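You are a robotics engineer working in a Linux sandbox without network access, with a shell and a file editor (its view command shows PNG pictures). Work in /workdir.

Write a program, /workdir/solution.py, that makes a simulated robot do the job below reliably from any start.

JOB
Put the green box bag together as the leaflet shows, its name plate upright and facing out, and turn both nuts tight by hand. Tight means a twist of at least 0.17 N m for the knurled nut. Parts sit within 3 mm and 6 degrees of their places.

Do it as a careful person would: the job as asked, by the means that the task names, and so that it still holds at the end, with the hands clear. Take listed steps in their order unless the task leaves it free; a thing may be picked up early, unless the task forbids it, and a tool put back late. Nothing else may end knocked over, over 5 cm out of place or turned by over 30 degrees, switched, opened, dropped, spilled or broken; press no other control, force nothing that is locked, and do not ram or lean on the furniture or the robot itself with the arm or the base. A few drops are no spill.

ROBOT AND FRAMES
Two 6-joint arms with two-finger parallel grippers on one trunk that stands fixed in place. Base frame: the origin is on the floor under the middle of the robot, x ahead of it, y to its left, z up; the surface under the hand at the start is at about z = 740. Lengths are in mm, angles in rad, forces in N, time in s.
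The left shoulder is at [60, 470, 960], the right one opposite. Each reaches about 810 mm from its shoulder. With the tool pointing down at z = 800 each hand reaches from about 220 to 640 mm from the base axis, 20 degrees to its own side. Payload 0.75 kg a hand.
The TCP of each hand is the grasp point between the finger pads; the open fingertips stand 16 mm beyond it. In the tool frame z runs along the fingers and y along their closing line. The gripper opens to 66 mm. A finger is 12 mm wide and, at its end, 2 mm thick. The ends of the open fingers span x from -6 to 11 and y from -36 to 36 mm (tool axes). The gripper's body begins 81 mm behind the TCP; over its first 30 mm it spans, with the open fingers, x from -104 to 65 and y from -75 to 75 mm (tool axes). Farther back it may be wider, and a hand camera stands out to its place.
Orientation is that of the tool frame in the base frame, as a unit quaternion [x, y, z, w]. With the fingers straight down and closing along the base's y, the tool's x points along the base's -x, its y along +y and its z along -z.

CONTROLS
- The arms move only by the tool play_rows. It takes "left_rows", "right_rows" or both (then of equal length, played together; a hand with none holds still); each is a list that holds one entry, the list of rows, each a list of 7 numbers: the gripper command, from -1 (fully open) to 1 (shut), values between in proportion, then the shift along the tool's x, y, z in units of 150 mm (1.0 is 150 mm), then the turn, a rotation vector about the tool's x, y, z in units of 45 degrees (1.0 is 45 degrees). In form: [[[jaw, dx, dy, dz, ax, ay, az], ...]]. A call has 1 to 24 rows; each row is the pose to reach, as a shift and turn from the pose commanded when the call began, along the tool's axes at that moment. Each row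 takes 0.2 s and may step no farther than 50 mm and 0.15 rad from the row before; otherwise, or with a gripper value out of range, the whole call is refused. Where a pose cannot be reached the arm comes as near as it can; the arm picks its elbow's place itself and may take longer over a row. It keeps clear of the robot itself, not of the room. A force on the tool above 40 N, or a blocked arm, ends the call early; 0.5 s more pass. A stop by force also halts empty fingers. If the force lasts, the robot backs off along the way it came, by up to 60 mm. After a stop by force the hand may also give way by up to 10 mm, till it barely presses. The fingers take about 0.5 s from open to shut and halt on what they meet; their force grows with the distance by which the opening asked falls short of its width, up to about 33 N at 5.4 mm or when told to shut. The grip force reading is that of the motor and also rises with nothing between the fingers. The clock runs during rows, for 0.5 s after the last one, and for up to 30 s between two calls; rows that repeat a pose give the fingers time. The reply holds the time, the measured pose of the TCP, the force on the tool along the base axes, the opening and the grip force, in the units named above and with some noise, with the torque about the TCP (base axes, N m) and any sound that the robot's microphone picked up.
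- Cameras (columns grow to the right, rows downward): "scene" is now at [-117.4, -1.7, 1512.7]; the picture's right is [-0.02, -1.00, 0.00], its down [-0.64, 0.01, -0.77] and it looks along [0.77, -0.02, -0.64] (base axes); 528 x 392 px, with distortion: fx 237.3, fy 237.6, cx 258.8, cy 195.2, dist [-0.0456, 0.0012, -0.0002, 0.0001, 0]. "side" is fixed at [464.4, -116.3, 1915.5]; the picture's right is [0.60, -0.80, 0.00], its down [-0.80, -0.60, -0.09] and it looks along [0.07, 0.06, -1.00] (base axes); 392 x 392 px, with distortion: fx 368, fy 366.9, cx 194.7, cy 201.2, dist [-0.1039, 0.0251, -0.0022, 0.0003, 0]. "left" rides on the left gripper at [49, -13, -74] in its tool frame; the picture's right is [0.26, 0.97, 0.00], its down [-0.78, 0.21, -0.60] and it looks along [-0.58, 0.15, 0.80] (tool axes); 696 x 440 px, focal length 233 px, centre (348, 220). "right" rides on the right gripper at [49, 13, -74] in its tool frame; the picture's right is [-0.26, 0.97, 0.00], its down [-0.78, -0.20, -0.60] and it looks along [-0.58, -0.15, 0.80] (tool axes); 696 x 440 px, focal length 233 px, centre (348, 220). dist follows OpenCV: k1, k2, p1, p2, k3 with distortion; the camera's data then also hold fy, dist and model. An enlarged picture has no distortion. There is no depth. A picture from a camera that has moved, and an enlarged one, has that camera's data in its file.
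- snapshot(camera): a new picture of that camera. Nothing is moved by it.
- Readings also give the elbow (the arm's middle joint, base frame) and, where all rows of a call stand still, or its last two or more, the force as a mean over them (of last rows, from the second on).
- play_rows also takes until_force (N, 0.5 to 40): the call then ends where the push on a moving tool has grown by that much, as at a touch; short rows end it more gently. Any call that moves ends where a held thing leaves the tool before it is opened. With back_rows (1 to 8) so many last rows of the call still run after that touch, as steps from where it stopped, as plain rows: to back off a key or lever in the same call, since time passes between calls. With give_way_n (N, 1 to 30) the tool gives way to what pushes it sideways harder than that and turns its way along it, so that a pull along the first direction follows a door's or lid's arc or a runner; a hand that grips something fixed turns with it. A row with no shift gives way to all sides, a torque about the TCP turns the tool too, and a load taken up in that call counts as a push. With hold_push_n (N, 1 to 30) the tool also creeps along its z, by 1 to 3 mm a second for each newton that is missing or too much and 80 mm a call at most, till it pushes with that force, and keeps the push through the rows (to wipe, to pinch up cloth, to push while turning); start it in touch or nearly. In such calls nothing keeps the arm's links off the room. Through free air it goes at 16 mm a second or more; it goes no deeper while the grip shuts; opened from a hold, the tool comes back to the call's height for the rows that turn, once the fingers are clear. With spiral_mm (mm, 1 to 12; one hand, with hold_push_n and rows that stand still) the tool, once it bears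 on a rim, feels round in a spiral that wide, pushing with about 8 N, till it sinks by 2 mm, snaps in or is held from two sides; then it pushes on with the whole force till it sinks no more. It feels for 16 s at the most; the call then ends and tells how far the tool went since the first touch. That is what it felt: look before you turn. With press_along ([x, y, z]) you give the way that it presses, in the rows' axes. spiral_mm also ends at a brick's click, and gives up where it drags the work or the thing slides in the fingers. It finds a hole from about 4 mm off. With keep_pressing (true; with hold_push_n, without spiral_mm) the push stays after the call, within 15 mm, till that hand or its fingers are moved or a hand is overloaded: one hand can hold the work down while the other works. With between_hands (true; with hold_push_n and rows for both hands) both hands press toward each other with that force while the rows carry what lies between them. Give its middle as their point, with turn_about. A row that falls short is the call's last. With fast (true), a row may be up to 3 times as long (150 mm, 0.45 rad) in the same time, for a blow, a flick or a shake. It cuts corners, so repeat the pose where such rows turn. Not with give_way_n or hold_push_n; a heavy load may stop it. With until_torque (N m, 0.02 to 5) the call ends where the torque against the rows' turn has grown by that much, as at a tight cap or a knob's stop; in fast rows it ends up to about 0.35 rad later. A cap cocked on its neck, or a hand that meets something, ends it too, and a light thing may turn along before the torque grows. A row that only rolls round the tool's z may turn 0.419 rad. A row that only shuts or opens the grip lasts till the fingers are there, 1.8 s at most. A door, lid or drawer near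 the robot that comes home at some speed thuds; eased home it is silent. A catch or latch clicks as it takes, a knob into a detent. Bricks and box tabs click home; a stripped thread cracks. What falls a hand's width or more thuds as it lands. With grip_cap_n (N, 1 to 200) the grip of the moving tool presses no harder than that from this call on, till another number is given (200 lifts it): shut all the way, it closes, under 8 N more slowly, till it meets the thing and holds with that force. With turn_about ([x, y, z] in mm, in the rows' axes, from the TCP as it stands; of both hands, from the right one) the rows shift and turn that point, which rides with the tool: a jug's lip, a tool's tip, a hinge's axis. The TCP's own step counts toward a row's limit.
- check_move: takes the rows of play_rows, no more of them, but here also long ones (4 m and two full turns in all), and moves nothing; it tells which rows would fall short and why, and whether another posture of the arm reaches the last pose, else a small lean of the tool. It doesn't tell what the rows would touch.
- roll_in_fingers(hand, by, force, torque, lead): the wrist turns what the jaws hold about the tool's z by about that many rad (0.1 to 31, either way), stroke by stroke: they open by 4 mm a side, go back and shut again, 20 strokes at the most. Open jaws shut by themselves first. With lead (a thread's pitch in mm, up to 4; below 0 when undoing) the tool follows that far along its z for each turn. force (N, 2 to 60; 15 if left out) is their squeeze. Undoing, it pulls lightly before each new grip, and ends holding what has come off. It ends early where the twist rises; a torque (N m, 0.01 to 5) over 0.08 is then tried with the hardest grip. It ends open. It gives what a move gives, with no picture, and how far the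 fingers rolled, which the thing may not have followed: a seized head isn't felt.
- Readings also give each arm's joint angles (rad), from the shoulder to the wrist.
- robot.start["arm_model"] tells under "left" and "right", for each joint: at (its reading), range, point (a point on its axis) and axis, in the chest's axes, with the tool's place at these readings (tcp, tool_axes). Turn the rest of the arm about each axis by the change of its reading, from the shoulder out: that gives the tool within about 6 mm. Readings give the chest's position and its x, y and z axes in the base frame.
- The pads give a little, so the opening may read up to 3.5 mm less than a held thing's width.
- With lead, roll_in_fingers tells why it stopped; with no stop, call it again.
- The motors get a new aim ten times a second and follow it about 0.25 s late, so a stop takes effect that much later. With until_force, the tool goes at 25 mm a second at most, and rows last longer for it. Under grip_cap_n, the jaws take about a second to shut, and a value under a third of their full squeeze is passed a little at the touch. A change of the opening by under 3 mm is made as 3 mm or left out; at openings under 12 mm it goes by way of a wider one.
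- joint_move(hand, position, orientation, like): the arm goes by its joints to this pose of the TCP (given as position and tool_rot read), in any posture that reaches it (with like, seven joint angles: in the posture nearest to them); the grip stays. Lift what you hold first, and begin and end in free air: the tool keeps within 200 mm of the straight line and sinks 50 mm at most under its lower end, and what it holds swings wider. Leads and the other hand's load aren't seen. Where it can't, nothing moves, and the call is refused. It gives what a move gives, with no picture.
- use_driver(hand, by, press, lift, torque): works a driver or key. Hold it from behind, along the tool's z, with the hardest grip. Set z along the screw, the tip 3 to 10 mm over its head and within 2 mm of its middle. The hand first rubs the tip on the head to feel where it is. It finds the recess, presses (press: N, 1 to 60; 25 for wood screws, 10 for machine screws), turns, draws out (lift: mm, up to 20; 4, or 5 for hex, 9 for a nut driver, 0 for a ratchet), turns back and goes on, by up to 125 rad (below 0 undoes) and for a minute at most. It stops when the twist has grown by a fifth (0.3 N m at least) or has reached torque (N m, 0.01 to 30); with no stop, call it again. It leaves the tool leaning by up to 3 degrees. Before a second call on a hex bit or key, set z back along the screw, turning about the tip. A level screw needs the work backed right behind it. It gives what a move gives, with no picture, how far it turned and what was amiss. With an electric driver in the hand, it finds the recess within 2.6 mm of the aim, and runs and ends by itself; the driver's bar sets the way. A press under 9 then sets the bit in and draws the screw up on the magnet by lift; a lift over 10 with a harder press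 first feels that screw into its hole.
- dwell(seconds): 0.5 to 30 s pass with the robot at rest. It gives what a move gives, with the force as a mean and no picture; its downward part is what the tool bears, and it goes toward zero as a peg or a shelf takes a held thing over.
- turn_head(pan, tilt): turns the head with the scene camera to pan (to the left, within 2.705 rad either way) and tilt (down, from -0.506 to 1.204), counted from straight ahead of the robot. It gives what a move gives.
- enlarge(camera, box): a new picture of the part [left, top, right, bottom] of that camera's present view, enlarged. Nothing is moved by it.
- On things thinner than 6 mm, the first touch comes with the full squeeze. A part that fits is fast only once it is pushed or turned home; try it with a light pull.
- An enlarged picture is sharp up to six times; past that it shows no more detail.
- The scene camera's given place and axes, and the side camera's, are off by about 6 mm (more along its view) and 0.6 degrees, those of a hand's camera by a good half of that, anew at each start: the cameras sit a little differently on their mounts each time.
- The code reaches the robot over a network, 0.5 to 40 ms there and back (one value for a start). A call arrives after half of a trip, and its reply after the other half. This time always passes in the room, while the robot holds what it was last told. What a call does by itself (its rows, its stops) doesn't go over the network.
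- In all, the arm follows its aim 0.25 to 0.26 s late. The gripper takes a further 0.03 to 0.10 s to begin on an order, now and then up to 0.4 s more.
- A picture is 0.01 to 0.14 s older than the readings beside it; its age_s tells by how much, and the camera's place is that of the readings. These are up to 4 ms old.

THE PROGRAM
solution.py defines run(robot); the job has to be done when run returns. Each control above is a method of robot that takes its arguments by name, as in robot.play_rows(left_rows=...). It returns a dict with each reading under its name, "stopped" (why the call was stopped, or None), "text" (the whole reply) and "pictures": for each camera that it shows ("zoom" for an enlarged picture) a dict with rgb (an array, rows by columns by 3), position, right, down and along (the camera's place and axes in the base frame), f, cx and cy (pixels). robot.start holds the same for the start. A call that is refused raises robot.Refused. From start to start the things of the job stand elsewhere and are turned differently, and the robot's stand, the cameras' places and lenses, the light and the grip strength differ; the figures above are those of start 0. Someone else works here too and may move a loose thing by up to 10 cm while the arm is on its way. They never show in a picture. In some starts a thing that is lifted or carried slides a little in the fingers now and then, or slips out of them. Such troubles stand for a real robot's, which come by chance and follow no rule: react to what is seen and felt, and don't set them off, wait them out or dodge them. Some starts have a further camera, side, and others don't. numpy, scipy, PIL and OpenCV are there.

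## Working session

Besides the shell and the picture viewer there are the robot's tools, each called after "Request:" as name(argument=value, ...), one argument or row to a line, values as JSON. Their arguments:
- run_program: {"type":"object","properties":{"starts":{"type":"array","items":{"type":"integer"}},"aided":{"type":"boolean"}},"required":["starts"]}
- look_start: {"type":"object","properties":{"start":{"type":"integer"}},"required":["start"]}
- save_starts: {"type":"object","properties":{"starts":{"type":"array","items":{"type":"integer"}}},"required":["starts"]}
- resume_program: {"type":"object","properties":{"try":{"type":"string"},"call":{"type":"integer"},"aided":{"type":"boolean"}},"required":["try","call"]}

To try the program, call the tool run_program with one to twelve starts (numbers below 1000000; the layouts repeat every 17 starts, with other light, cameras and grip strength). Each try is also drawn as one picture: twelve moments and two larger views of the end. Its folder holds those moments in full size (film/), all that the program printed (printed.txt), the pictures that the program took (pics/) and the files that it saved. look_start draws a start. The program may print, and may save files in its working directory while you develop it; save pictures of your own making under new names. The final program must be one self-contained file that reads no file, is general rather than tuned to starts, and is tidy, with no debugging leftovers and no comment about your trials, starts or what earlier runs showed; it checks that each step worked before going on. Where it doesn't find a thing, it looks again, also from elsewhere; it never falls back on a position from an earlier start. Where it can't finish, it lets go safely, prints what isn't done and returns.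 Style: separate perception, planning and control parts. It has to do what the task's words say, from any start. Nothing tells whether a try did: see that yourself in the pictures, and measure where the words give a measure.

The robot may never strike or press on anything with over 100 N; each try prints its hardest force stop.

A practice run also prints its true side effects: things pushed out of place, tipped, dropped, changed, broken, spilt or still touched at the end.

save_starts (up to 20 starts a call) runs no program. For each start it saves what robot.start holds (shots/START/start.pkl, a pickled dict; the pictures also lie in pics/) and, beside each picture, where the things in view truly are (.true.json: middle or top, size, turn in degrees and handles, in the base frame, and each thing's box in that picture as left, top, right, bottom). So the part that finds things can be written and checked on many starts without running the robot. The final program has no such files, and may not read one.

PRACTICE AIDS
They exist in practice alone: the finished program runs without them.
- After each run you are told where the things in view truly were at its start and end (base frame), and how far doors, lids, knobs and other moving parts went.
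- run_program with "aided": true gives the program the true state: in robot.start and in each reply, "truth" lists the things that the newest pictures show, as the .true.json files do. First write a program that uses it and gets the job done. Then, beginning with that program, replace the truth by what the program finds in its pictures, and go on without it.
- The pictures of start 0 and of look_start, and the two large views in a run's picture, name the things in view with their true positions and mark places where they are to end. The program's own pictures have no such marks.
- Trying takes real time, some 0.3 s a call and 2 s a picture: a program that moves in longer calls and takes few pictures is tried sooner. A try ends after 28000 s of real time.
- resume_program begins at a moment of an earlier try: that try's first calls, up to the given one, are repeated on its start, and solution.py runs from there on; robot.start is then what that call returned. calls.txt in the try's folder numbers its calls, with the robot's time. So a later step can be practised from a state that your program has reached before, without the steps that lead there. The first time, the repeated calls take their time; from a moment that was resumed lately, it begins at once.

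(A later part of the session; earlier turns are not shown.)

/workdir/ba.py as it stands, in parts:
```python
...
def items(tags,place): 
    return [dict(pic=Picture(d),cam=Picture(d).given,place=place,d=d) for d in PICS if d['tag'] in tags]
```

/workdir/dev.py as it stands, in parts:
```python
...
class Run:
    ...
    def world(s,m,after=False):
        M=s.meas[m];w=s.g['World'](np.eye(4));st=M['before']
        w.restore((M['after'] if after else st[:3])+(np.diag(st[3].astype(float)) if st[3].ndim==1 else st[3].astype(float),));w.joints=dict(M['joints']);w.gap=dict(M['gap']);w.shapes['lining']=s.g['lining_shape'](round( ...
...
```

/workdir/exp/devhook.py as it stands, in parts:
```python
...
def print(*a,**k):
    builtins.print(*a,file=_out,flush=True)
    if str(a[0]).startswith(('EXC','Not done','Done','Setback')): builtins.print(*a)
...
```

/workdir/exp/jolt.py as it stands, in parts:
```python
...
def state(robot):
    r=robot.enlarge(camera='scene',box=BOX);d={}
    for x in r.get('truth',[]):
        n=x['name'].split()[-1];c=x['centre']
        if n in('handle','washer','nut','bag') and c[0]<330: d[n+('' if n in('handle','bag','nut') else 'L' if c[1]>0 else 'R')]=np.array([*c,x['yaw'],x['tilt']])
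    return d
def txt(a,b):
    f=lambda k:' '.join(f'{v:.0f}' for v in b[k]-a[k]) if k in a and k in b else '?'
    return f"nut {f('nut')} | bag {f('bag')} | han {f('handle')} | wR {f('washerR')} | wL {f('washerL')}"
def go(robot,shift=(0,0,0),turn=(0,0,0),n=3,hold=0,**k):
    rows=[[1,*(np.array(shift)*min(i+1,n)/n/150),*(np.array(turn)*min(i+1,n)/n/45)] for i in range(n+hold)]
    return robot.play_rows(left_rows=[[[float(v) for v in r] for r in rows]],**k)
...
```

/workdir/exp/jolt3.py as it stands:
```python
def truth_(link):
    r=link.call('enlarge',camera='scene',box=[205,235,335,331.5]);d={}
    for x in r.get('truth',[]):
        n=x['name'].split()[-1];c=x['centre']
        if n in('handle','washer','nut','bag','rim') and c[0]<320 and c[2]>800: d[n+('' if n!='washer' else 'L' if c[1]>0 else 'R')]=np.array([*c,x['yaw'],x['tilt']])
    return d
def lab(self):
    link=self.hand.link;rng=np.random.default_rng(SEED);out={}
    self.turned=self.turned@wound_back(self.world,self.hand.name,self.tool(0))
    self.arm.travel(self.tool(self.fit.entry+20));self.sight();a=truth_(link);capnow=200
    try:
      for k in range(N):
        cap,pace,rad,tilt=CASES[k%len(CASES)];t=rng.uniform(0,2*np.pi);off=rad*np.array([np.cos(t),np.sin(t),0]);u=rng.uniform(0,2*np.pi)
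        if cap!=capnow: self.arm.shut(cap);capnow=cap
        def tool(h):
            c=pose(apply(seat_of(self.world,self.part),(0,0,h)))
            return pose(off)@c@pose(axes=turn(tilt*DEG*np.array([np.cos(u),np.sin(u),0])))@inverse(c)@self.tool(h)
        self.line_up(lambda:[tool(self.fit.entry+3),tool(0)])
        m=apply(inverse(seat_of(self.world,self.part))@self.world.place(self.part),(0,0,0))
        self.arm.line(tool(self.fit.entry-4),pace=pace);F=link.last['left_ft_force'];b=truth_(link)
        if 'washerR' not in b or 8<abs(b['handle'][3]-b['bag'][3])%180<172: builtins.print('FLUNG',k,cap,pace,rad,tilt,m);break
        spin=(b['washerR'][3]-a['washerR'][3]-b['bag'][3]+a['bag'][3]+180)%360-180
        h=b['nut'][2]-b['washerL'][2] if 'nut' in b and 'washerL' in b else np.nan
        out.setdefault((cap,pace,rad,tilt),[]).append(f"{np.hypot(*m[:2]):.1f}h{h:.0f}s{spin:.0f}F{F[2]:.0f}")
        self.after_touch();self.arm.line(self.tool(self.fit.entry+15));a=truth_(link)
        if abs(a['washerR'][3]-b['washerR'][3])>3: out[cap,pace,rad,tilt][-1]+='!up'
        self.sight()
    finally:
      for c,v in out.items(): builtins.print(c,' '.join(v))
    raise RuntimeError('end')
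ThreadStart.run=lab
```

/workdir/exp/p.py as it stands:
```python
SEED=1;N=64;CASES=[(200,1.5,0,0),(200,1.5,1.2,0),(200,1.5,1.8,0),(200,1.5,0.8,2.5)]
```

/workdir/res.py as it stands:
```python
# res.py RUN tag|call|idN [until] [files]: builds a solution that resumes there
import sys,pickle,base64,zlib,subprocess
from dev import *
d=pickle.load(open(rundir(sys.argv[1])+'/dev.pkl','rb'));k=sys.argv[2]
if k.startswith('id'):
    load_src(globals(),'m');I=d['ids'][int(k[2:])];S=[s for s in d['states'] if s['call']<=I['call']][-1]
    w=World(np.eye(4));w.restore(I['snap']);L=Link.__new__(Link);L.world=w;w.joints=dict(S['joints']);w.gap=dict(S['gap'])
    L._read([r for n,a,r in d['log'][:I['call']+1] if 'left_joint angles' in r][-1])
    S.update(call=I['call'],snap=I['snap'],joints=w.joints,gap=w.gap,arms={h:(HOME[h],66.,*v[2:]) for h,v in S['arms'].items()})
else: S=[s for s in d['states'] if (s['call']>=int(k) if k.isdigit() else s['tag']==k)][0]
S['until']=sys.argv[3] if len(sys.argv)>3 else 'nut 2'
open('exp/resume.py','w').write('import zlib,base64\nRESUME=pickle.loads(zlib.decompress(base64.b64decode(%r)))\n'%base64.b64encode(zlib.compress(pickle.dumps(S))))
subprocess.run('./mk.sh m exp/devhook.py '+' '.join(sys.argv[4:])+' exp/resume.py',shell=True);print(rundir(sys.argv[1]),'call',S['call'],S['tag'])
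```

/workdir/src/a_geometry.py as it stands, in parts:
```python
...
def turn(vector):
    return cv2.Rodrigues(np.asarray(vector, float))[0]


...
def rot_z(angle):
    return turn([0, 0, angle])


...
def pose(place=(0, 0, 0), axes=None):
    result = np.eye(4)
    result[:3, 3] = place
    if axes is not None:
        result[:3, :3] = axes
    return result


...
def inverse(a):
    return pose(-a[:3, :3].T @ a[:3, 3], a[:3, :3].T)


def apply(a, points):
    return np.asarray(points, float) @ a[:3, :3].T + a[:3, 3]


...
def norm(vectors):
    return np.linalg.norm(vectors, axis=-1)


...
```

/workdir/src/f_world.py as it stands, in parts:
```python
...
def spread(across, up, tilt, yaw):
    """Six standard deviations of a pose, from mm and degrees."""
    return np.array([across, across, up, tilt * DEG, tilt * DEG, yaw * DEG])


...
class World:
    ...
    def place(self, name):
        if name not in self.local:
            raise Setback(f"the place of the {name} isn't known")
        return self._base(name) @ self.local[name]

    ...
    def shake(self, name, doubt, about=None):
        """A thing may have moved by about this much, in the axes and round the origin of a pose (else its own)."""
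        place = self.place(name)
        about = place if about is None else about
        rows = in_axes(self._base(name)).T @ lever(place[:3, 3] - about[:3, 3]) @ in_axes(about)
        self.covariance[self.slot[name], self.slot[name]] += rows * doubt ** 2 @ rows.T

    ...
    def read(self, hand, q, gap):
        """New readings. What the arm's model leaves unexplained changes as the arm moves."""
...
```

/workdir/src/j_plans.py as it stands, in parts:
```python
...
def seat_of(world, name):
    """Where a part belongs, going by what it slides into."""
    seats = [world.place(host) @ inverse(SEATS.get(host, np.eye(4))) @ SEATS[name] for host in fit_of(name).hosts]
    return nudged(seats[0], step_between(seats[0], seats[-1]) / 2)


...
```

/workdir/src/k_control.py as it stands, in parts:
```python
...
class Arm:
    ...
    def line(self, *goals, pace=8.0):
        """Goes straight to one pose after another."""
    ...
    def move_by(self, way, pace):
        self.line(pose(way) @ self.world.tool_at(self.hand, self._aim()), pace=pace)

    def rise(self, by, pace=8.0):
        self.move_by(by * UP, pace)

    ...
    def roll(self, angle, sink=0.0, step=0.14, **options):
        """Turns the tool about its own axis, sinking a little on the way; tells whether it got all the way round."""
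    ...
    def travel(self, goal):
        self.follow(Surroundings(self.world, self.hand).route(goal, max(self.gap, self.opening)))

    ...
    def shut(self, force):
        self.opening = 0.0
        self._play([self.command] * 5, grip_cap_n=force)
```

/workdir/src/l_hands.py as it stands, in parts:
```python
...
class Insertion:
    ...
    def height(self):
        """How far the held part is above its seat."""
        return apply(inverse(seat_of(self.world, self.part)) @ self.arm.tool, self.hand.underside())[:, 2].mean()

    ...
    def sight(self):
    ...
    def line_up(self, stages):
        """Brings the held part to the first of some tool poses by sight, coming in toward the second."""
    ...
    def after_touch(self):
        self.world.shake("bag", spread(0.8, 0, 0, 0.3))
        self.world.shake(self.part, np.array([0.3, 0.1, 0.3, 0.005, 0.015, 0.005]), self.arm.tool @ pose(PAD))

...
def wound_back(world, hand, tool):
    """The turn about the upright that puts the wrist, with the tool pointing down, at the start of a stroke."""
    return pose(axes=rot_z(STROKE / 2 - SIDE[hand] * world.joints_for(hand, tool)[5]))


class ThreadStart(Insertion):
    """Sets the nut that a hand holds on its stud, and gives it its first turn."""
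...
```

```bash
cd /workdir; grep -E " bag |STOP|SOUND|Setback" runs/046_start103/log.txt | grep -v "^   m.* left " | awk 'NR%3==1' | cut -c1-90 | head -40; python3 - <<'E'
import pickle,numpy as np
d=pickle.load(open('runs/046_start103/dev.pkl','rb'))
for i,(n,a,r) in enumerate(d['log']):
    if n=='enlarge' and a.get('box')==[205,235,335,331.5]:
        t={x['name'].split()[-1]:x for x in r['truth'] if x['centre'][2]>800}
        print(i,[(k,*map(int,t[k]['centre']),t[k]['yaw'],t[k]['tilt']) for k in('bag','nut') if k in t],end=' || ' if i%2 else '\n')
E
```

```text
   m0 c527 scene f1643 bag 1.00 -0.4 0.1 -0.0 0.0 0.0 0.0
   m10 c551 scene f1770 bag 0.97 -3.0 -2.4 0.0 0.0 -0.0 -0.0
   m16 c570 scene f1768 bag 0.95 -0.1 -0.1 -0.0 0.0 -0.0 0.1
   m22 c586 scene f1768 bag 0.96 -0.1 0.0 -0.0 -0.0 -0.0 0.1
   m27 c598 scene f1765 bag 1.00 -0.0 -0.0 -0.0 -0.0 -0.0 0.0
   m33 c617 scene f1765 bag 1.00 -2.8 -1.7 -0.0 -0.0 -0.0 0.2
   m39 c630 scene f1763 bag 0.99 0.1 0.0 -0.0 -0.0 0.0 0.1
   m44 c644 scene f1765 bag 1.00 0.0 -0.0 -0.0 -0.0 -0.0 -0.0
   m50 c659 scene f1763 bag 0.62 1.1 -1.3 -0.0 -0.0 -0.0 0.2
   m55 c668 scene f1763 bag 1.00 -3.8 -2.2 -0.0 0.0 -0.0 -0.0
   m61 c684 scene f1761 bag 1.00 -0.1 -0.0 -0.0 -0.0 -0.0 -0.0
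   m67 c702 scene f1761 bag 0.67 -2.6 -2.0 -0.0 0.0 -0.0 -0.8
   m72 c712 scene f1761 bag 0.96 -0.0 -0.0 -0.0 -0.0 -0.0 0.0
   m78 c727 scene f1758 bag 0.96 -0.1 -0.0 -0.0 -0.0 -0.0 -0.0
   m84 c742 scene f1754 bag 0.93 -3.3 -2.3 -0.0 0.0 -0.0 0.3
   m89 c754 scene f1756 bag 0.94 -4.9 -1.4 -0.0 0.0 -0.0 0.0
   m94 c763 scene f1754 bag 0.88 -7.0 1.5 -0.0 0.0 0.0 -0.5
   m98 c770 scene f1751 bag 0.99 -12.9 2.9 -0.0 0.0 -0.0 -1.5
   m104 c779 scene f1754 bag 0.98 -5.1 -1.9 -0.0 0.0 -0.0 0.4
   m113 c796 scene f1753 bag 0.99 -2.1 -1.5 -0.0 0.0 -0.0 0.2
   m122 c816 scene f1749 bag 0.98 -0.0 -0.1 0.0 -0.0 0.0 -0.0
   m126 c822 scene f1749 bag 0.83 -7.0 -3.9 -0.0 0.0 0.0 -0.1
   m133 c831 scene f1749 bag 0.08 0.0 0.0 0.0 0.0 0.0 0.0
   m139 c842 scene f1360 bag 0.99 -3.0 1.3 0.0 0.0 0.0 0.6
   m150 c879 scene f1749 bag 0.86 0.0 0.0 -0.0 0.0 -0.0 -0.0
Setback: the nut 1 and the bag are not both in sight
 identify c937-937 6s bag True [227. 100. 740.] tilt 0 yaw -87 unread {'divider 2', 'divid
Setback: 'washerR'
Setback: the nut 1 and the bag are not both in sight
 identify c1009-1009 6s bag True [224. 103. 740.] tilt 0 yaw -87 unread {'divider 2', 'div
 likely_spots c1058-1058 2s bag near [223. 103. 740.] [[224.0, 104.0, 820.0], [192.0, 105.
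 likely_spots c1092-1092 2s bag near [225. 103. 740.] [[222.0, 102.0, 820.0], [215.0, 40.0
Setback: the nut 1 and the bag are not both in sight
543 [('bag', 266, -7, 807, -89.0, 0), ('nut', 268, 89, 902, 147.0, 0)] || 548 [('bag', 264, -7, 807, -89.0, 0), ('nut', 266, 88, 882, 148.0, 0)]
550 [('bag', 263, -5, 807, -89.0, 0), ('nut', 265, 89, 899, 148.0, 0)]
564 [('bag', 263, -4, 807, -89.0, 0), ('nut', 265, 91, 882, 151.0, 0)]
566 [('bag', 262, -2, 807, -88.0, 0), ('nut', 263, 91, 898, 152.0, 0)]
573 [('bag', 262, -2, 807, -88.0, 0), ('nut', 262, 93, 882, 160.0, 0)] || 575 [('bag', 260, 2, 807, -88.0, 0), ('nut', 260, 94, 898, 160.0, 0)] || 589 [('bag', 260, 2, 807, -87.0, 0), ('nut', 260, 97, 882, 161.0, 0)] || 591 [('bag', 259, 7, 807, -87.0, 0), ('nut', 260, 100, 898, 162.0, 1)] || 601 [('bag', 259, 7, 807, -87.0, 0), ('nut', 258, 102, 882, 165.0, 0)] || 603 [('bag', 258, 10, 807, -87.0, 0), ('nut', 257, 104, 899, 165.0, 0)] || 614 [('bag', 258, 10, 807, -87.0, 0), ('nut', 256, 105, 882, 165.0, 0)]
616 [('bag', 256, 13, 807, -86.0, 0), ('nut', 254, 108, 899, 165.0, 0)]
623 [('bag', 256, 13, 807, -86.0, 0), ('nut', 253, 111, 885, 166.0, 0)] || 625 [('bag', 256, 13, 807, -86.0, 0), ('nut', 252, 110, 898, 166.0, 0)] || 633 [('bag', 256, 14, 807, -86.0, 0), ('nut', 253, 109, 882, 171.0, 0)] || 635 [('bag', 255, 17, 807, -86.0, 0), ('nut', 253, 110, 899, 171.0, 2)] || 647 [('bag', 254, 17, 807, -85.0, 0), ('nut', 251, 112, 882, 171.0, 0)] || 649 [('bag', 254, 20, 807, -85.0, 0), ('nut', 251, 115, 899, 171.0, 1)] || 656 [('bag', 253, 22, 807, -85.0, 0), ('nut', 250, 117, 882, 172.0, 0)]
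658 [('bag', 252, 26, 807, -85.0, 0), ('nut', 249, 118, 899, 172.0, 0)]
665 [('bag', 251, 26, 807, -86.0, 0), ('nut', 247, 121, 882, 172.0, 0)] || 667 [('bag', 249, 30, 807, -85.0, 0), ('nut', 245, 124, 899, 172.0, 0)] || 677 [('bag', 248, 30, 807, -85.0, 0), ('nut', 243, 125, 882, 173.0, 0)] || 679 [('bag', 248, 32, 807, -85.0, 0), ('nut', 245, 127, 900, 173.0, 1)] || 687 [('bag', 248, 33, 807, -85.0, 0), ('nut', 244, 128, 882, 173.0, 0)] || 689 [('bag', 246, 36, 807, -85.0, 0), ('nut', 242, 129, 900, 173.0, 0)] || 699 [('bag', 246, 37, 807, -85.0, 0), ('nut', 241, 132, 882, 173.0, 0)] || 701 [('bag', 244, 40, 807, -84.0, 0), ('nut', 240, 134, 900, 172.0, 0)] || 709 [('bag', 244, 40, 807, -84.0, 0), ('nut', 238, 137, 885, 173.0, 0)] || 711 [('bag', 244, 40, 807, -84.0, 0), ('nut', 238, 138, 900, 173.0, 0)] || 718 [('bag', 243, 40, 807, -84.0, 0), ('nut', 237, 135, 882, 173.0, 0)]
720 [('bag', 242, 42, 807, -84.0, 0), ('nut', 237, 136, 901, 173.0, 1)]
730 [('bag', 241, 43, 807, -84.0, 0), ('nut', 235, 138, 882, 173.0, 0)]
732 [('bag', 240, 45, 807, -84.0, 0), ('nut', 236, 140, 900, 173.0, 0)]
739 [('bag', 239, 46, 807, -84.0, 0), ('nut', 233, 141, 882, 173.0, 0)] || 741 [('bag', 238, 48, 807, -84.0, 0), ('nut', 235, 143, 900, 173.0, 0)] || 751 [('bag', 238, 49, 807, -84.0, 0), ('nut', 232, 143, 882, 174.0, 0)] || 753 [('bag', 236, 53, 807, -84.0, 0), ('nut', 230, 146, 899, 175.0, 0)] || 760 [('bag', 236, 54, 807, -84.0, 0), ('nut', 229, 149, 882, 174.0, 0)]
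762 [('bag', 234, 61, 814, -84.0, 4), ('nut', 228, 150, 896, 174.0, 4)]
776 [('bag', 238, 74, 807, -86.0, 0), ('nut', 235, 169, 882, 172.0, 0)]
778 [('bag', 236, 78, 807, -86.0, 0), ('nut', 235, 172, 900, 172.0, 0)]
793 [('bag', 235, 77, 807, -86.0, 0), ('nut', 231, 172, 882, 173.0, 0)] || 795 [('bag', 234, 80, 807, -86.0, 0), ('nut', 232, 175, 901, 173.0, 0)] || 803 [('bag', 234, 80, 807, -86.0, 0), ('nut', 232, 173, 884, 173.0, 4)] || 805 [('bag', 234, 80, 807, -86.0, 0), ('nut', 230, 176, 901, 173.0, 4)] || 819 [('bag', 233, 80, 807, -86.0, 0), ('nut', 230, 175, 882, 173.0, 0)] || 821 [('bag', 229, 88, 814, -85.0, 4), ('nut', 228, 178, 896, 173.0, 4)] || 873 [('bag', 225, 90, 807, -87.0, 0), ('nut', 224, 186, 904, 172.0, 1)] || 882 [('bag', 224, 90, 807, -87.0, 0), ('nut', 224, 185, 882, 171.0, 0)]
884 [('bag', 224, 93, 807, -87.0, 0), ('nut', 223, 188, 900, 171.0, 0)]
941 [('bag', 224, 93, 807, -87.0, 0), ('nut', 225, 191, 903, 171.0, 0)] || 949 [('bag', 223, 94, 807, -87.0, 0), ('nut', 223, 189, 882, 171.0, 0)] || 951 [('bag', 222, 97, 807, -87.0, 0), ('nut', 222, 190, 901, 171.0, 0)] || 958 [('bag', 222, 97, 807, -87.0, 0), ('nut', 224, 189, 903, 171.0, 0)]
```

```bash
cd /workdir && cat > exp/jolt4.py <<'E'
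def run(robot):
    a=state(robot)
    if CAP<200: r=go(robot,n=4,grip_cap_n=CAP);print('cap',r['left_grip_force'],r['left_finger_gap'],txt(a,state(robot)))
    for shift,n in MOVES:
        r=go(robot,shift,n=n);b=state(robot);print(r['left_position'],r['left_ft_force'],txt(a,b));a=b
E
cat exp/jolt.py exp/jolt4.py > solution.py; echo "CAP=200;MOVES=[((0,0,7.5),7)]" >> solution.py
```

```text
(no output)
```

Request:
resume_program(
  try="041_start201",
  call=634,
  aided=true,
)

```text
start 201: the program ran to its end; ended at 1166 s after 3 calls; force stops 0; side effects: bag nut is still touched; picture: runs/047_start201/film.png
truly, at the start (base frame, mm): bag lining middle [671.0, 134.0, 788.0], turned -54.0 degrees; divider middle [620.0, 475.0, 791.0], turned -101.0 degrees; divider middle [607.0, 408.0, 791.0], turned -101.0 degrees; mirror panel middle [593.0, 337.0, 790.0], turned -101.0 degrees; name plate middle [580.0, 271.0, 762.0], turned -101.0 degrees; bag rim middle [665.0, -121.0, 757.0], turned -71.0 degrees; bag handle middle [493.0, -237.0, 776.0], turned 59.0 degrees; leather washer middle [427.0, -32.0, 744.0], turned 15.0 degrees; leather washer middle [327.0, -136.0, 744.0], turned -129.0 degrees; knurled nut middle [365.0, 130.0, 751.0], turned 74.0 degrees; knurled nut middle [434.0, 414.0, 751.0], turned -30.0 degrees; box bag middle [516.0, 50.0, 807.0], turned -90.0 degrees
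truly, at the end (base frame, mm): bag lining middle [256.0, 1.0, 797.0], turned -89.0 degrees; divider middle [256.0, 35.0, 798.0], turned 1.0 degrees; divider middle [257.0, -33.0, 798.0], turned 1.0 degrees; mirror panel middle [256.0, 1.0, 797.0], turned -89.0 degrees; name plate middle [218.0, 0.0, 826.0], turned -89.0 degrees; bag rim middle [255.0, 1.0, 848.0], turned 91.0 degrees; bag handle middle [256.0, 0.0, 887.0], turned 91.0 degrees; leather washer middle [255.0, 95.0, 861.0], turned 17.0 degrees; leather washer middle [257.0, -95.0, 861.0], turned -125.0 degrees; knurled nut middle [365.0, 130.0, 751.0], turned 74.0 degrees; knurled nut middle [255.0, 95.0, 882.0], turned 159.0 degrees; box bag middle [252.0, 0.0, 807.0], turned -89.0 degrees
[252.9, 95.3, 894.7] [0.3, 3.5, 8.1] nut 1 0 -5 2 -1 | bag -1 0 0 0 0 | han -1 0 0 0 0 | wR -1 0 0 -1 0 | wL 0 1 0 3 0
```

```bash
cd /workdir && python3 - <<'E'
s=open('exp/jolt3.py').read()
i=s.index('def lab');s=s[:i]+'''def lab(self):
    link=self.hand.link;rng=np.random.default_rng(SEED);out={};home=seat_of(self.world,self.part)[:3,3].copy()
    self.turned=self.turned@wound_back(self.world,self.hand.name,self.tool(0))@pose(axes=rot_z(-1.0))
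    self.arm.travel(self.tool(self.fit.entry+20));self.sight();a=truth_(link)
    try:
      for k in range(N):
        cap,pace,rad,tilt=CASES[k%len(CASES)];t=rng.uniform(0,2*np.pi);off=rad*np.array([np.cos(t),np.sin(t),0]);u=rng.uniform(0,2*np.pi)
        def tool(h):
            c=pose(apply(seat_of(self.world,self.part),(0,0,h)))
            return pose(off)@c@pose(axes=turn(tilt*DEG*np.array([np.cos(u),np.sin(u),0])))@inverse(c)@self.tool(h)
        if cap<200: self.arm.shut(cap)
        self.line_up(lambda:[tool(self.fit.entry+3),tool(0)])
        m=apply(inverse(seat_of(self.world,self.part))@self.world.place(self.part),(0,0,0))
        self.arm.line(tool(self.fit.entry-4),pace=pace);F=link.last['left_ft_force'];b=truth_(link)
        if 'washerR' not in b or 8<abs(b['handle'][3]-b['bag'][3])%180<172: builtins.print('FLUNG',k,cap,pace,rad,tilt,m);break
        spin=(b['washerR'][3]-a['washerR'][3]-b['bag'][3]+a['bag'][3]+180)%360-180
        h=b['nut'][2]-b['washerL'][2] if 'nut' in b and 'washerL' in b else 21
        out.setdefault((cap,pace,rad,tilt),[]).append((np.hypot(*m[:2]),h,abs(spin),F[2],self.height()))
        if cap<200: self.arm.shut(200)
        back=(home-seat_of(self.world,self.part)[:3,3])*[1,1,0]
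        if h<23 and norm(back)>5:
            self.arm.move_by(back*0.8+1.5*UP,2);self.world.local['bag']=pose(back*0.7)@self.world.local['bag']
        self.arm.roll(-0.7,-2.0);self.world.shake('bag',spread(3,0,0,1.5))
        self.after_touch();self.arm.rise(20,5);a=truth_(link)
        for j in range(3):
            if a['bag'][4]>0: self.arm.roll(-0.3,0);a=truth_(link)
        self.sight();self.arm.line(self.tool(self.fit.entry+15))
    finally:
      for c,v in out.items():
        v=np.array(v);on=v[:,1]<23
        builtins.print(c,len(v),'miss',v[:,0].mean().round(1),'not on',v[~on,0].round(1),v[~on,4].round(1),'spins',np.sort(v[:,2]).astype(int)[::-1][:10],'F',v[:,3].mean().round(),'est h',v[on,4].mean().round(1),v[on,4].min().round(1))
    raise SystemExit
ThreadStart.run=lab
'''
open('exp/jolt3.py','w').write(s.replace('raise SystemExit','raise RuntimeError("end")'))
E
sed -i 's/    finally:\n      for c/XX/' exp/jolt3.py
echo "SEED=2;N=160;CASES=[(200,0.6,1.3,1),(10,0.6,1.3,1),(200,1.5,1.3,1),(10,1.5,1.3,1)];ATTEMPTS=3" > exp/p.py; python3 res.py 040_start103 "nut 1" "nut 1" exp/jolt3.py exp/p.py
```

```text
/workdir/runs/040_start103 call 524 nut 1
```

Request:
resume_program(
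  try="040_start103",
  call=524,
  aided=true,
)

```text
start 103: the program ran to its end; ended at 1433 s after 213 calls; force stops 0; side effects: none; picture: runs/048_start103/film.png
truly, at the start (base frame, mm): bag lining middle [583.0, 114.0, 788.0], turned -83.0 degrees; divider middle [475.0, 372.0, 791.0], turned -100.0 degrees; divider middle [462.0, 305.0, 791.0], turned -100.0 degrees; mirror panel middle [449.0, 234.0, 790.0], turned -100.0 degrees; name plate middle [437.0, 167.0, 762.0], turned -100.0 degrees; bag rim middle [448.0, -338.0, 757.0], turned -90.0 degrees; bag handle middle [596.0, -385.0, 776.0], turned -54.0 degrees; leather washer middle [280.0, -220.0, 744.0], turned -94.0 degrees; leather washer middle [655.0, -176.0, 744.0], turned -83.0 degrees; knurled nut middle [329.0, 106.0, 751.0], turned -43.0 degrees; knurled nut middle [254.0, 134.0, 751.0], turned 4.0 degrees; box bag middle [466.0, -50.0, 807.0], turned -90.0 degrees; panel holder middle [456.0, 272.0, 752.0], turned -100.0 degrees; rim rest middle [448.0, -338.0, 747.0], turned -90.0 degrees
truly, at the end (base frame, mm): bag lining middle [333.0, 24.0, 797.0], turned -42.0 degrees; divider middle [308.0, 48.0, 798.0], turned 48.0 degrees; divider middle [358.0, 2.0, 798.0], turned 48.0 degrees; mirror panel middle [333.0, 25.0, 797.0], turned -43.0 degrees; name plate middle [308.0, -4.0, 826.0], turned -42.0 degrees; bag rim middle [333.0, 23.0, 848.0], turned -42.0 degrees; bag handle middle [333.0, 24.0, 887.0], turned -42.0 degrees; leather washer middle [404.0, -40.0, 861.0], turned -17.0 degrees; leather washer middle [263.0, 87.0, 861.0], turned -50.0 degrees; knurled nut middle [367.0, 236.0, 751.0], turned -6.0 degrees; knurled nut middle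 [332.0, -251.0, 751.0], turned 19.0 degrees
(200, 0.6, 1.3, 1) 1 miss 1.4 not on [] [] spins [2] F 8.0 est h 6.8 6.8
(10, 0.6, 1.3, 1) 1 miss 1.7 not on [] [] spins [0] F 6.0 est h 6.1 6.1
Setback: 'bag'
Setback: the nut 1 and the bag are not both in sight
Setback: the nut 1 can't be taken in a way that gets it to its place
Not done: nut 1
```

```bash
cd /workdir && python3 - <<'E'
import pickle,numpy as np
d=pickle.load(open('runs/048_start103/dev.pkl','rb'))
k=0
for i,(n,a,r) in enumerate(d['log']):
    if i>595: break
    if n=='enlarge' and a.get('box')==[205,235,335,331.5]:
        t={x['name'].split()[-1]:x for x in r['truth'] if x['centre'][2]>800}
        print(i,[(k,*map(int,t[k]['centre']),t[k]['yaw'],t[k]['tilt']) for k in('bag','nut','rim') if k in t])
    elif i>545 and n=='play_rows': print('  ',i,r['left_position'],r['left_ft_force'],r['left_moment'][2],r['left_finger_gap'],r['left_joint angles'][6],r['stopped'] or '')
E
```

```text
543 [('bag', 266, -7, 807, -89.0, 0), ('nut', 267, 90, 903, 90.0, 0), ('rim', 270, -7, 848, -89.0, 0)]
   548 [271.0, 94.0, 890.7] [0.6, 0.6, 8.2] 0.03 24.0 1.775 
549 [('bag', 265, -7, 807, -88.0, 0), ('nut', 267, 88, 882, 92.0, 0), ('rim', 269, -6, 848, -88.0, 0)]
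   550 [268.2, 93.5, 889.8] [-0.4, 1.7, 8.1] -0.14 23.0 2.45 
   551 [267.1, 94.4, 909.4] [-0.6, 0.0, -3.1] -0.01 23.0 2.475 
552 [('bag', 277, -4, 807, -79.0, 0), ('nut', 265, 89, 902, 105.0, 0), ('rim', 281, -3, 848, -79.0, 0)]
   555 [265.9, 96.5, 908.0] [0.8, -2.0, -1.0] -0.04 23.0 1.967 
   556 [266.1, 96.7, 908.1] [0.8, -1.9, -1.9] -0.01 23.1 1.967 
   557 [265.2, 94.3, 895.0] [0.0, -1.2, 0.2] 0.01 23.1 1.981 
   558 [266.5, 95.0, 894.0] [0.0, 0.0, 1.4] -0.01 23.1 1.974 
   559 [267.8, 95.4, 895.7] [0.1, -0.3, 0.1] -0.02 23.1 1.963 
   560 [265.8, 95.0, 895.4] [0.2, -0.2, 1.6] -0.05 23.1 1.972 
   561 [265.9, 94.6, 894.9] [0.1, -0.7, 0.7] -0.01 23.1 1.981 
   562 [267.2, 95.4, 896.0] [0.5, -0.8, 0.8] -0.06 23.1 1.967 
   565 [267.3, 95.3, 895.4] [0.1, 0.2, 1.2] 0.02 23.1 1.969 
   566 [266.8, 94.7, 894.6] [0.5, -1.2, 1.4] -0.01 23.1 1.967 
   569 [266.4, 94.9, 889.2] [-1.0, 2.2, 6.4] -0.01 23.1 1.958 
570 [('bag', 277, -4, 807, -79.0, 0), ('nut', 263, 90, 882, 76.0, 0), ('rim', 281, -4, 848, -79.0, 0)]
   571 [266.4, 94.9, 889.1] [-1.3, 3.0, 12.5] -0.01 23.0 1.96 
   572 [267.1, 94.3, 889.4] [-3.6, 6.4, 2.0] -0.04 23.0 1.957 
   573 [266.6, 91.1, 889.3] [-1.0, 1.4, -2.6] -0.17 22.4 2.627 
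   574 [267.8, 93.4, 910.0] [0.4, -0.6, -2.6] 0.0 22.4 2.656 
575 [('bag', 331, 21, 807, -42.0, 0), ('nut', 265, 88, 903, 115.0, 1), ('rim', 333, 23, 848, -42.0, 0)]
   576 [267.9, 93.1, 910.4] [1.1, -0.1, -2.3] 0.02 22.4 2.656 
   577 [266.6, 93.9, 939.2] [-0.1, 0.1, -3.0] 0.03 22.4 2.653 
   578 [266.7, 93.7, 939.7] [0.7, 0.2, -2.0] -0.04 22.4 2.653 
   579 [271.2, 93.6, 912.7] [0.9, -2.0, 1.0] 0.0 22.4 1.777 
   582 [271.2, 93.7, 911.7] [-0.4, 0.0, 1.2] 0.03 22.4 1.777 
   583 [271.1, 95.4, 919.9] [0.0, 0.7, -3.0] 0.01 22.4 1.777 
   584 [271.3, 95.2, 920.4] [0.6, -0.6, -1.4] 0.01 22.4 1.777 
   588 [371.4, 238.7, 795.6] [1.7, -2.6, -0.7] -0.01 22.4 0.094 
   590 [365.9, 240.9, 764.2] [0.2, -0.4, 0.4] 0.0 22.4 0.08 
   591 [366.7, 240.5, 765.9] [-0.4, -0.8, 0.6] -0.01 22.4 0.073 
   592 [366.8, 240.1, 759.4] [-1.3, 0.7, 7.7] -0.02 22.4 0.072 
   593 [366.7, 240.2, 757.3] [-0.1, 0.6, 0.8] -0.03 35.5 0.072 
   594 [365.7, 240.1, 798.1] [0.8, -0.5, -2.2] 0.01 35.5 0.08 
   595 [365.1, 239.3, 799.2] [-0.2, -0.1, -2.0] -0.03 66.0 0.075 
```

```bash
cd /workdir && python3 - <<'E'
s=open('exp/jolt3.py').read()
s=s.replace("self.arm.roll(-0.7,-2.0);","")
s=s.replace("self.arm.rise(20,5)","self.arm.rise(22,12)")
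s=s.replace("if a['bag'][4]>0: self.arm.roll(-0.3,0);a=truth_(link)","if a['rim'][4]>0: self.arm.rise(-16,4);self.arm.rise(18,20);a=truth_(link)")
s=s.replace("c[0]<320","c[0]<360").replace("'bag'][3]","'rim'][3]")
s=s.replace("raise RuntimeError(\"end\")","raise RuntimeError('end')")
open('exp/jolt3.py','w').write(s)
E
python3 res.py 040_start103 "nut 1" "nut 1" exp/jolt3.py exp/p.py
```

```text
/workdir/runs/040_start103 call 524 nut 1
```

Request:
resume_program(
  try="040_start103",
  call=524,
  aided=true,
)

```text
start 103: the program ran to its end; ended at 1490 s after 389 calls; force stops 0; side effects: none; picture: runs/049_start103/film.png
truly, at the start (base frame, mm): bag lining middle [583.0, 114.0, 788.0], turned -83.0 degrees; divider middle [475.0, 372.0, 791.0], turned -100.0 degrees; divider middle [462.0, 305.0, 791.0], turned -100.0 degrees; mirror panel middle [449.0, 234.0, 790.0], turned -100.0 degrees; name plate middle [437.0, 167.0, 762.0], turned -100.0 degrees; bag rim middle [448.0, -338.0, 757.0], turned -90.0 degrees; bag handle middle [596.0, -385.0, 776.0], turned -54.0 degrees; leather washer middle [280.0, -220.0, 744.0], turned -94.0 degrees; leather washer middle [655.0, -176.0, 744.0], turned -83.0 degrees; knurled nut middle [329.0, 106.0, 751.0], turned -43.0 degrees; knurled nut middle [254.0, 134.0, 751.0], turned 4.0 degrees; box bag middle [466.0, -50.0, 807.0], turned -90.0 degrees; panel holder middle [456.0, 272.0, 752.0], turned -100.0 degrees; rim rest middle [448.0, -338.0, 747.0], turned -90.0 degrees
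truly, at the end (base frame, mm): bag lining middle [273.0, 4.0, 797.0], turned -85.0 degrees; divider middle [270.0, 38.0, 798.0], turned 5.0 degrees; divider middle [276.0, -30.0, 798.0], turned 5.0 degrees; mirror panel middle [273.0, 4.0, 797.0], turned -86.0 degrees; name plate middle [235.0, 0.0, 826.0], turned -85.0 degrees; bag rim middle [273.0, 4.0, 848.0], turned -85.0 degrees; bag handle middle [273.0, 5.0, 887.0], turned -85.0 degrees; leather washer middle [281.0, -90.0, 861.0], turned -63.0 degrees; leather washer middle [264.0, 99.0, 861.0], turned -91.0 degrees; knurled nut middle [264.0, 99.0, 876.0], turned 113.0 degrees; knurled nut middle [332.0, -251.0, 751.0], turned 19.0 degrees
(200, 0.6, 1.3, 1) 6 miss 1.5 not on [] [] spins [2 1 1 0 0 0] F 9.0 est h 7.5 6.5
(10, 0.6, 1.3, 1) 5 miss 1.2 not on [] [] spins [1 1 0 0 0] F 8.0 est h 7.4 6.6
(200, 1.5, 1.3, 1) 5 miss 1.3 not on [] [] spins [6 1 1 1 0] F 10.0 est h 7.6 7.2
(10, 1.5, 1.3, 1) 5 miss 1.4 not on [] [] spins [1 0 0 0 0] F 8.0 est h 7.4 7.2
Setback: the left arm was stopped: stopped in row 3 (left hand): the held thing left the tool; the commanded pose is now the measured one
```

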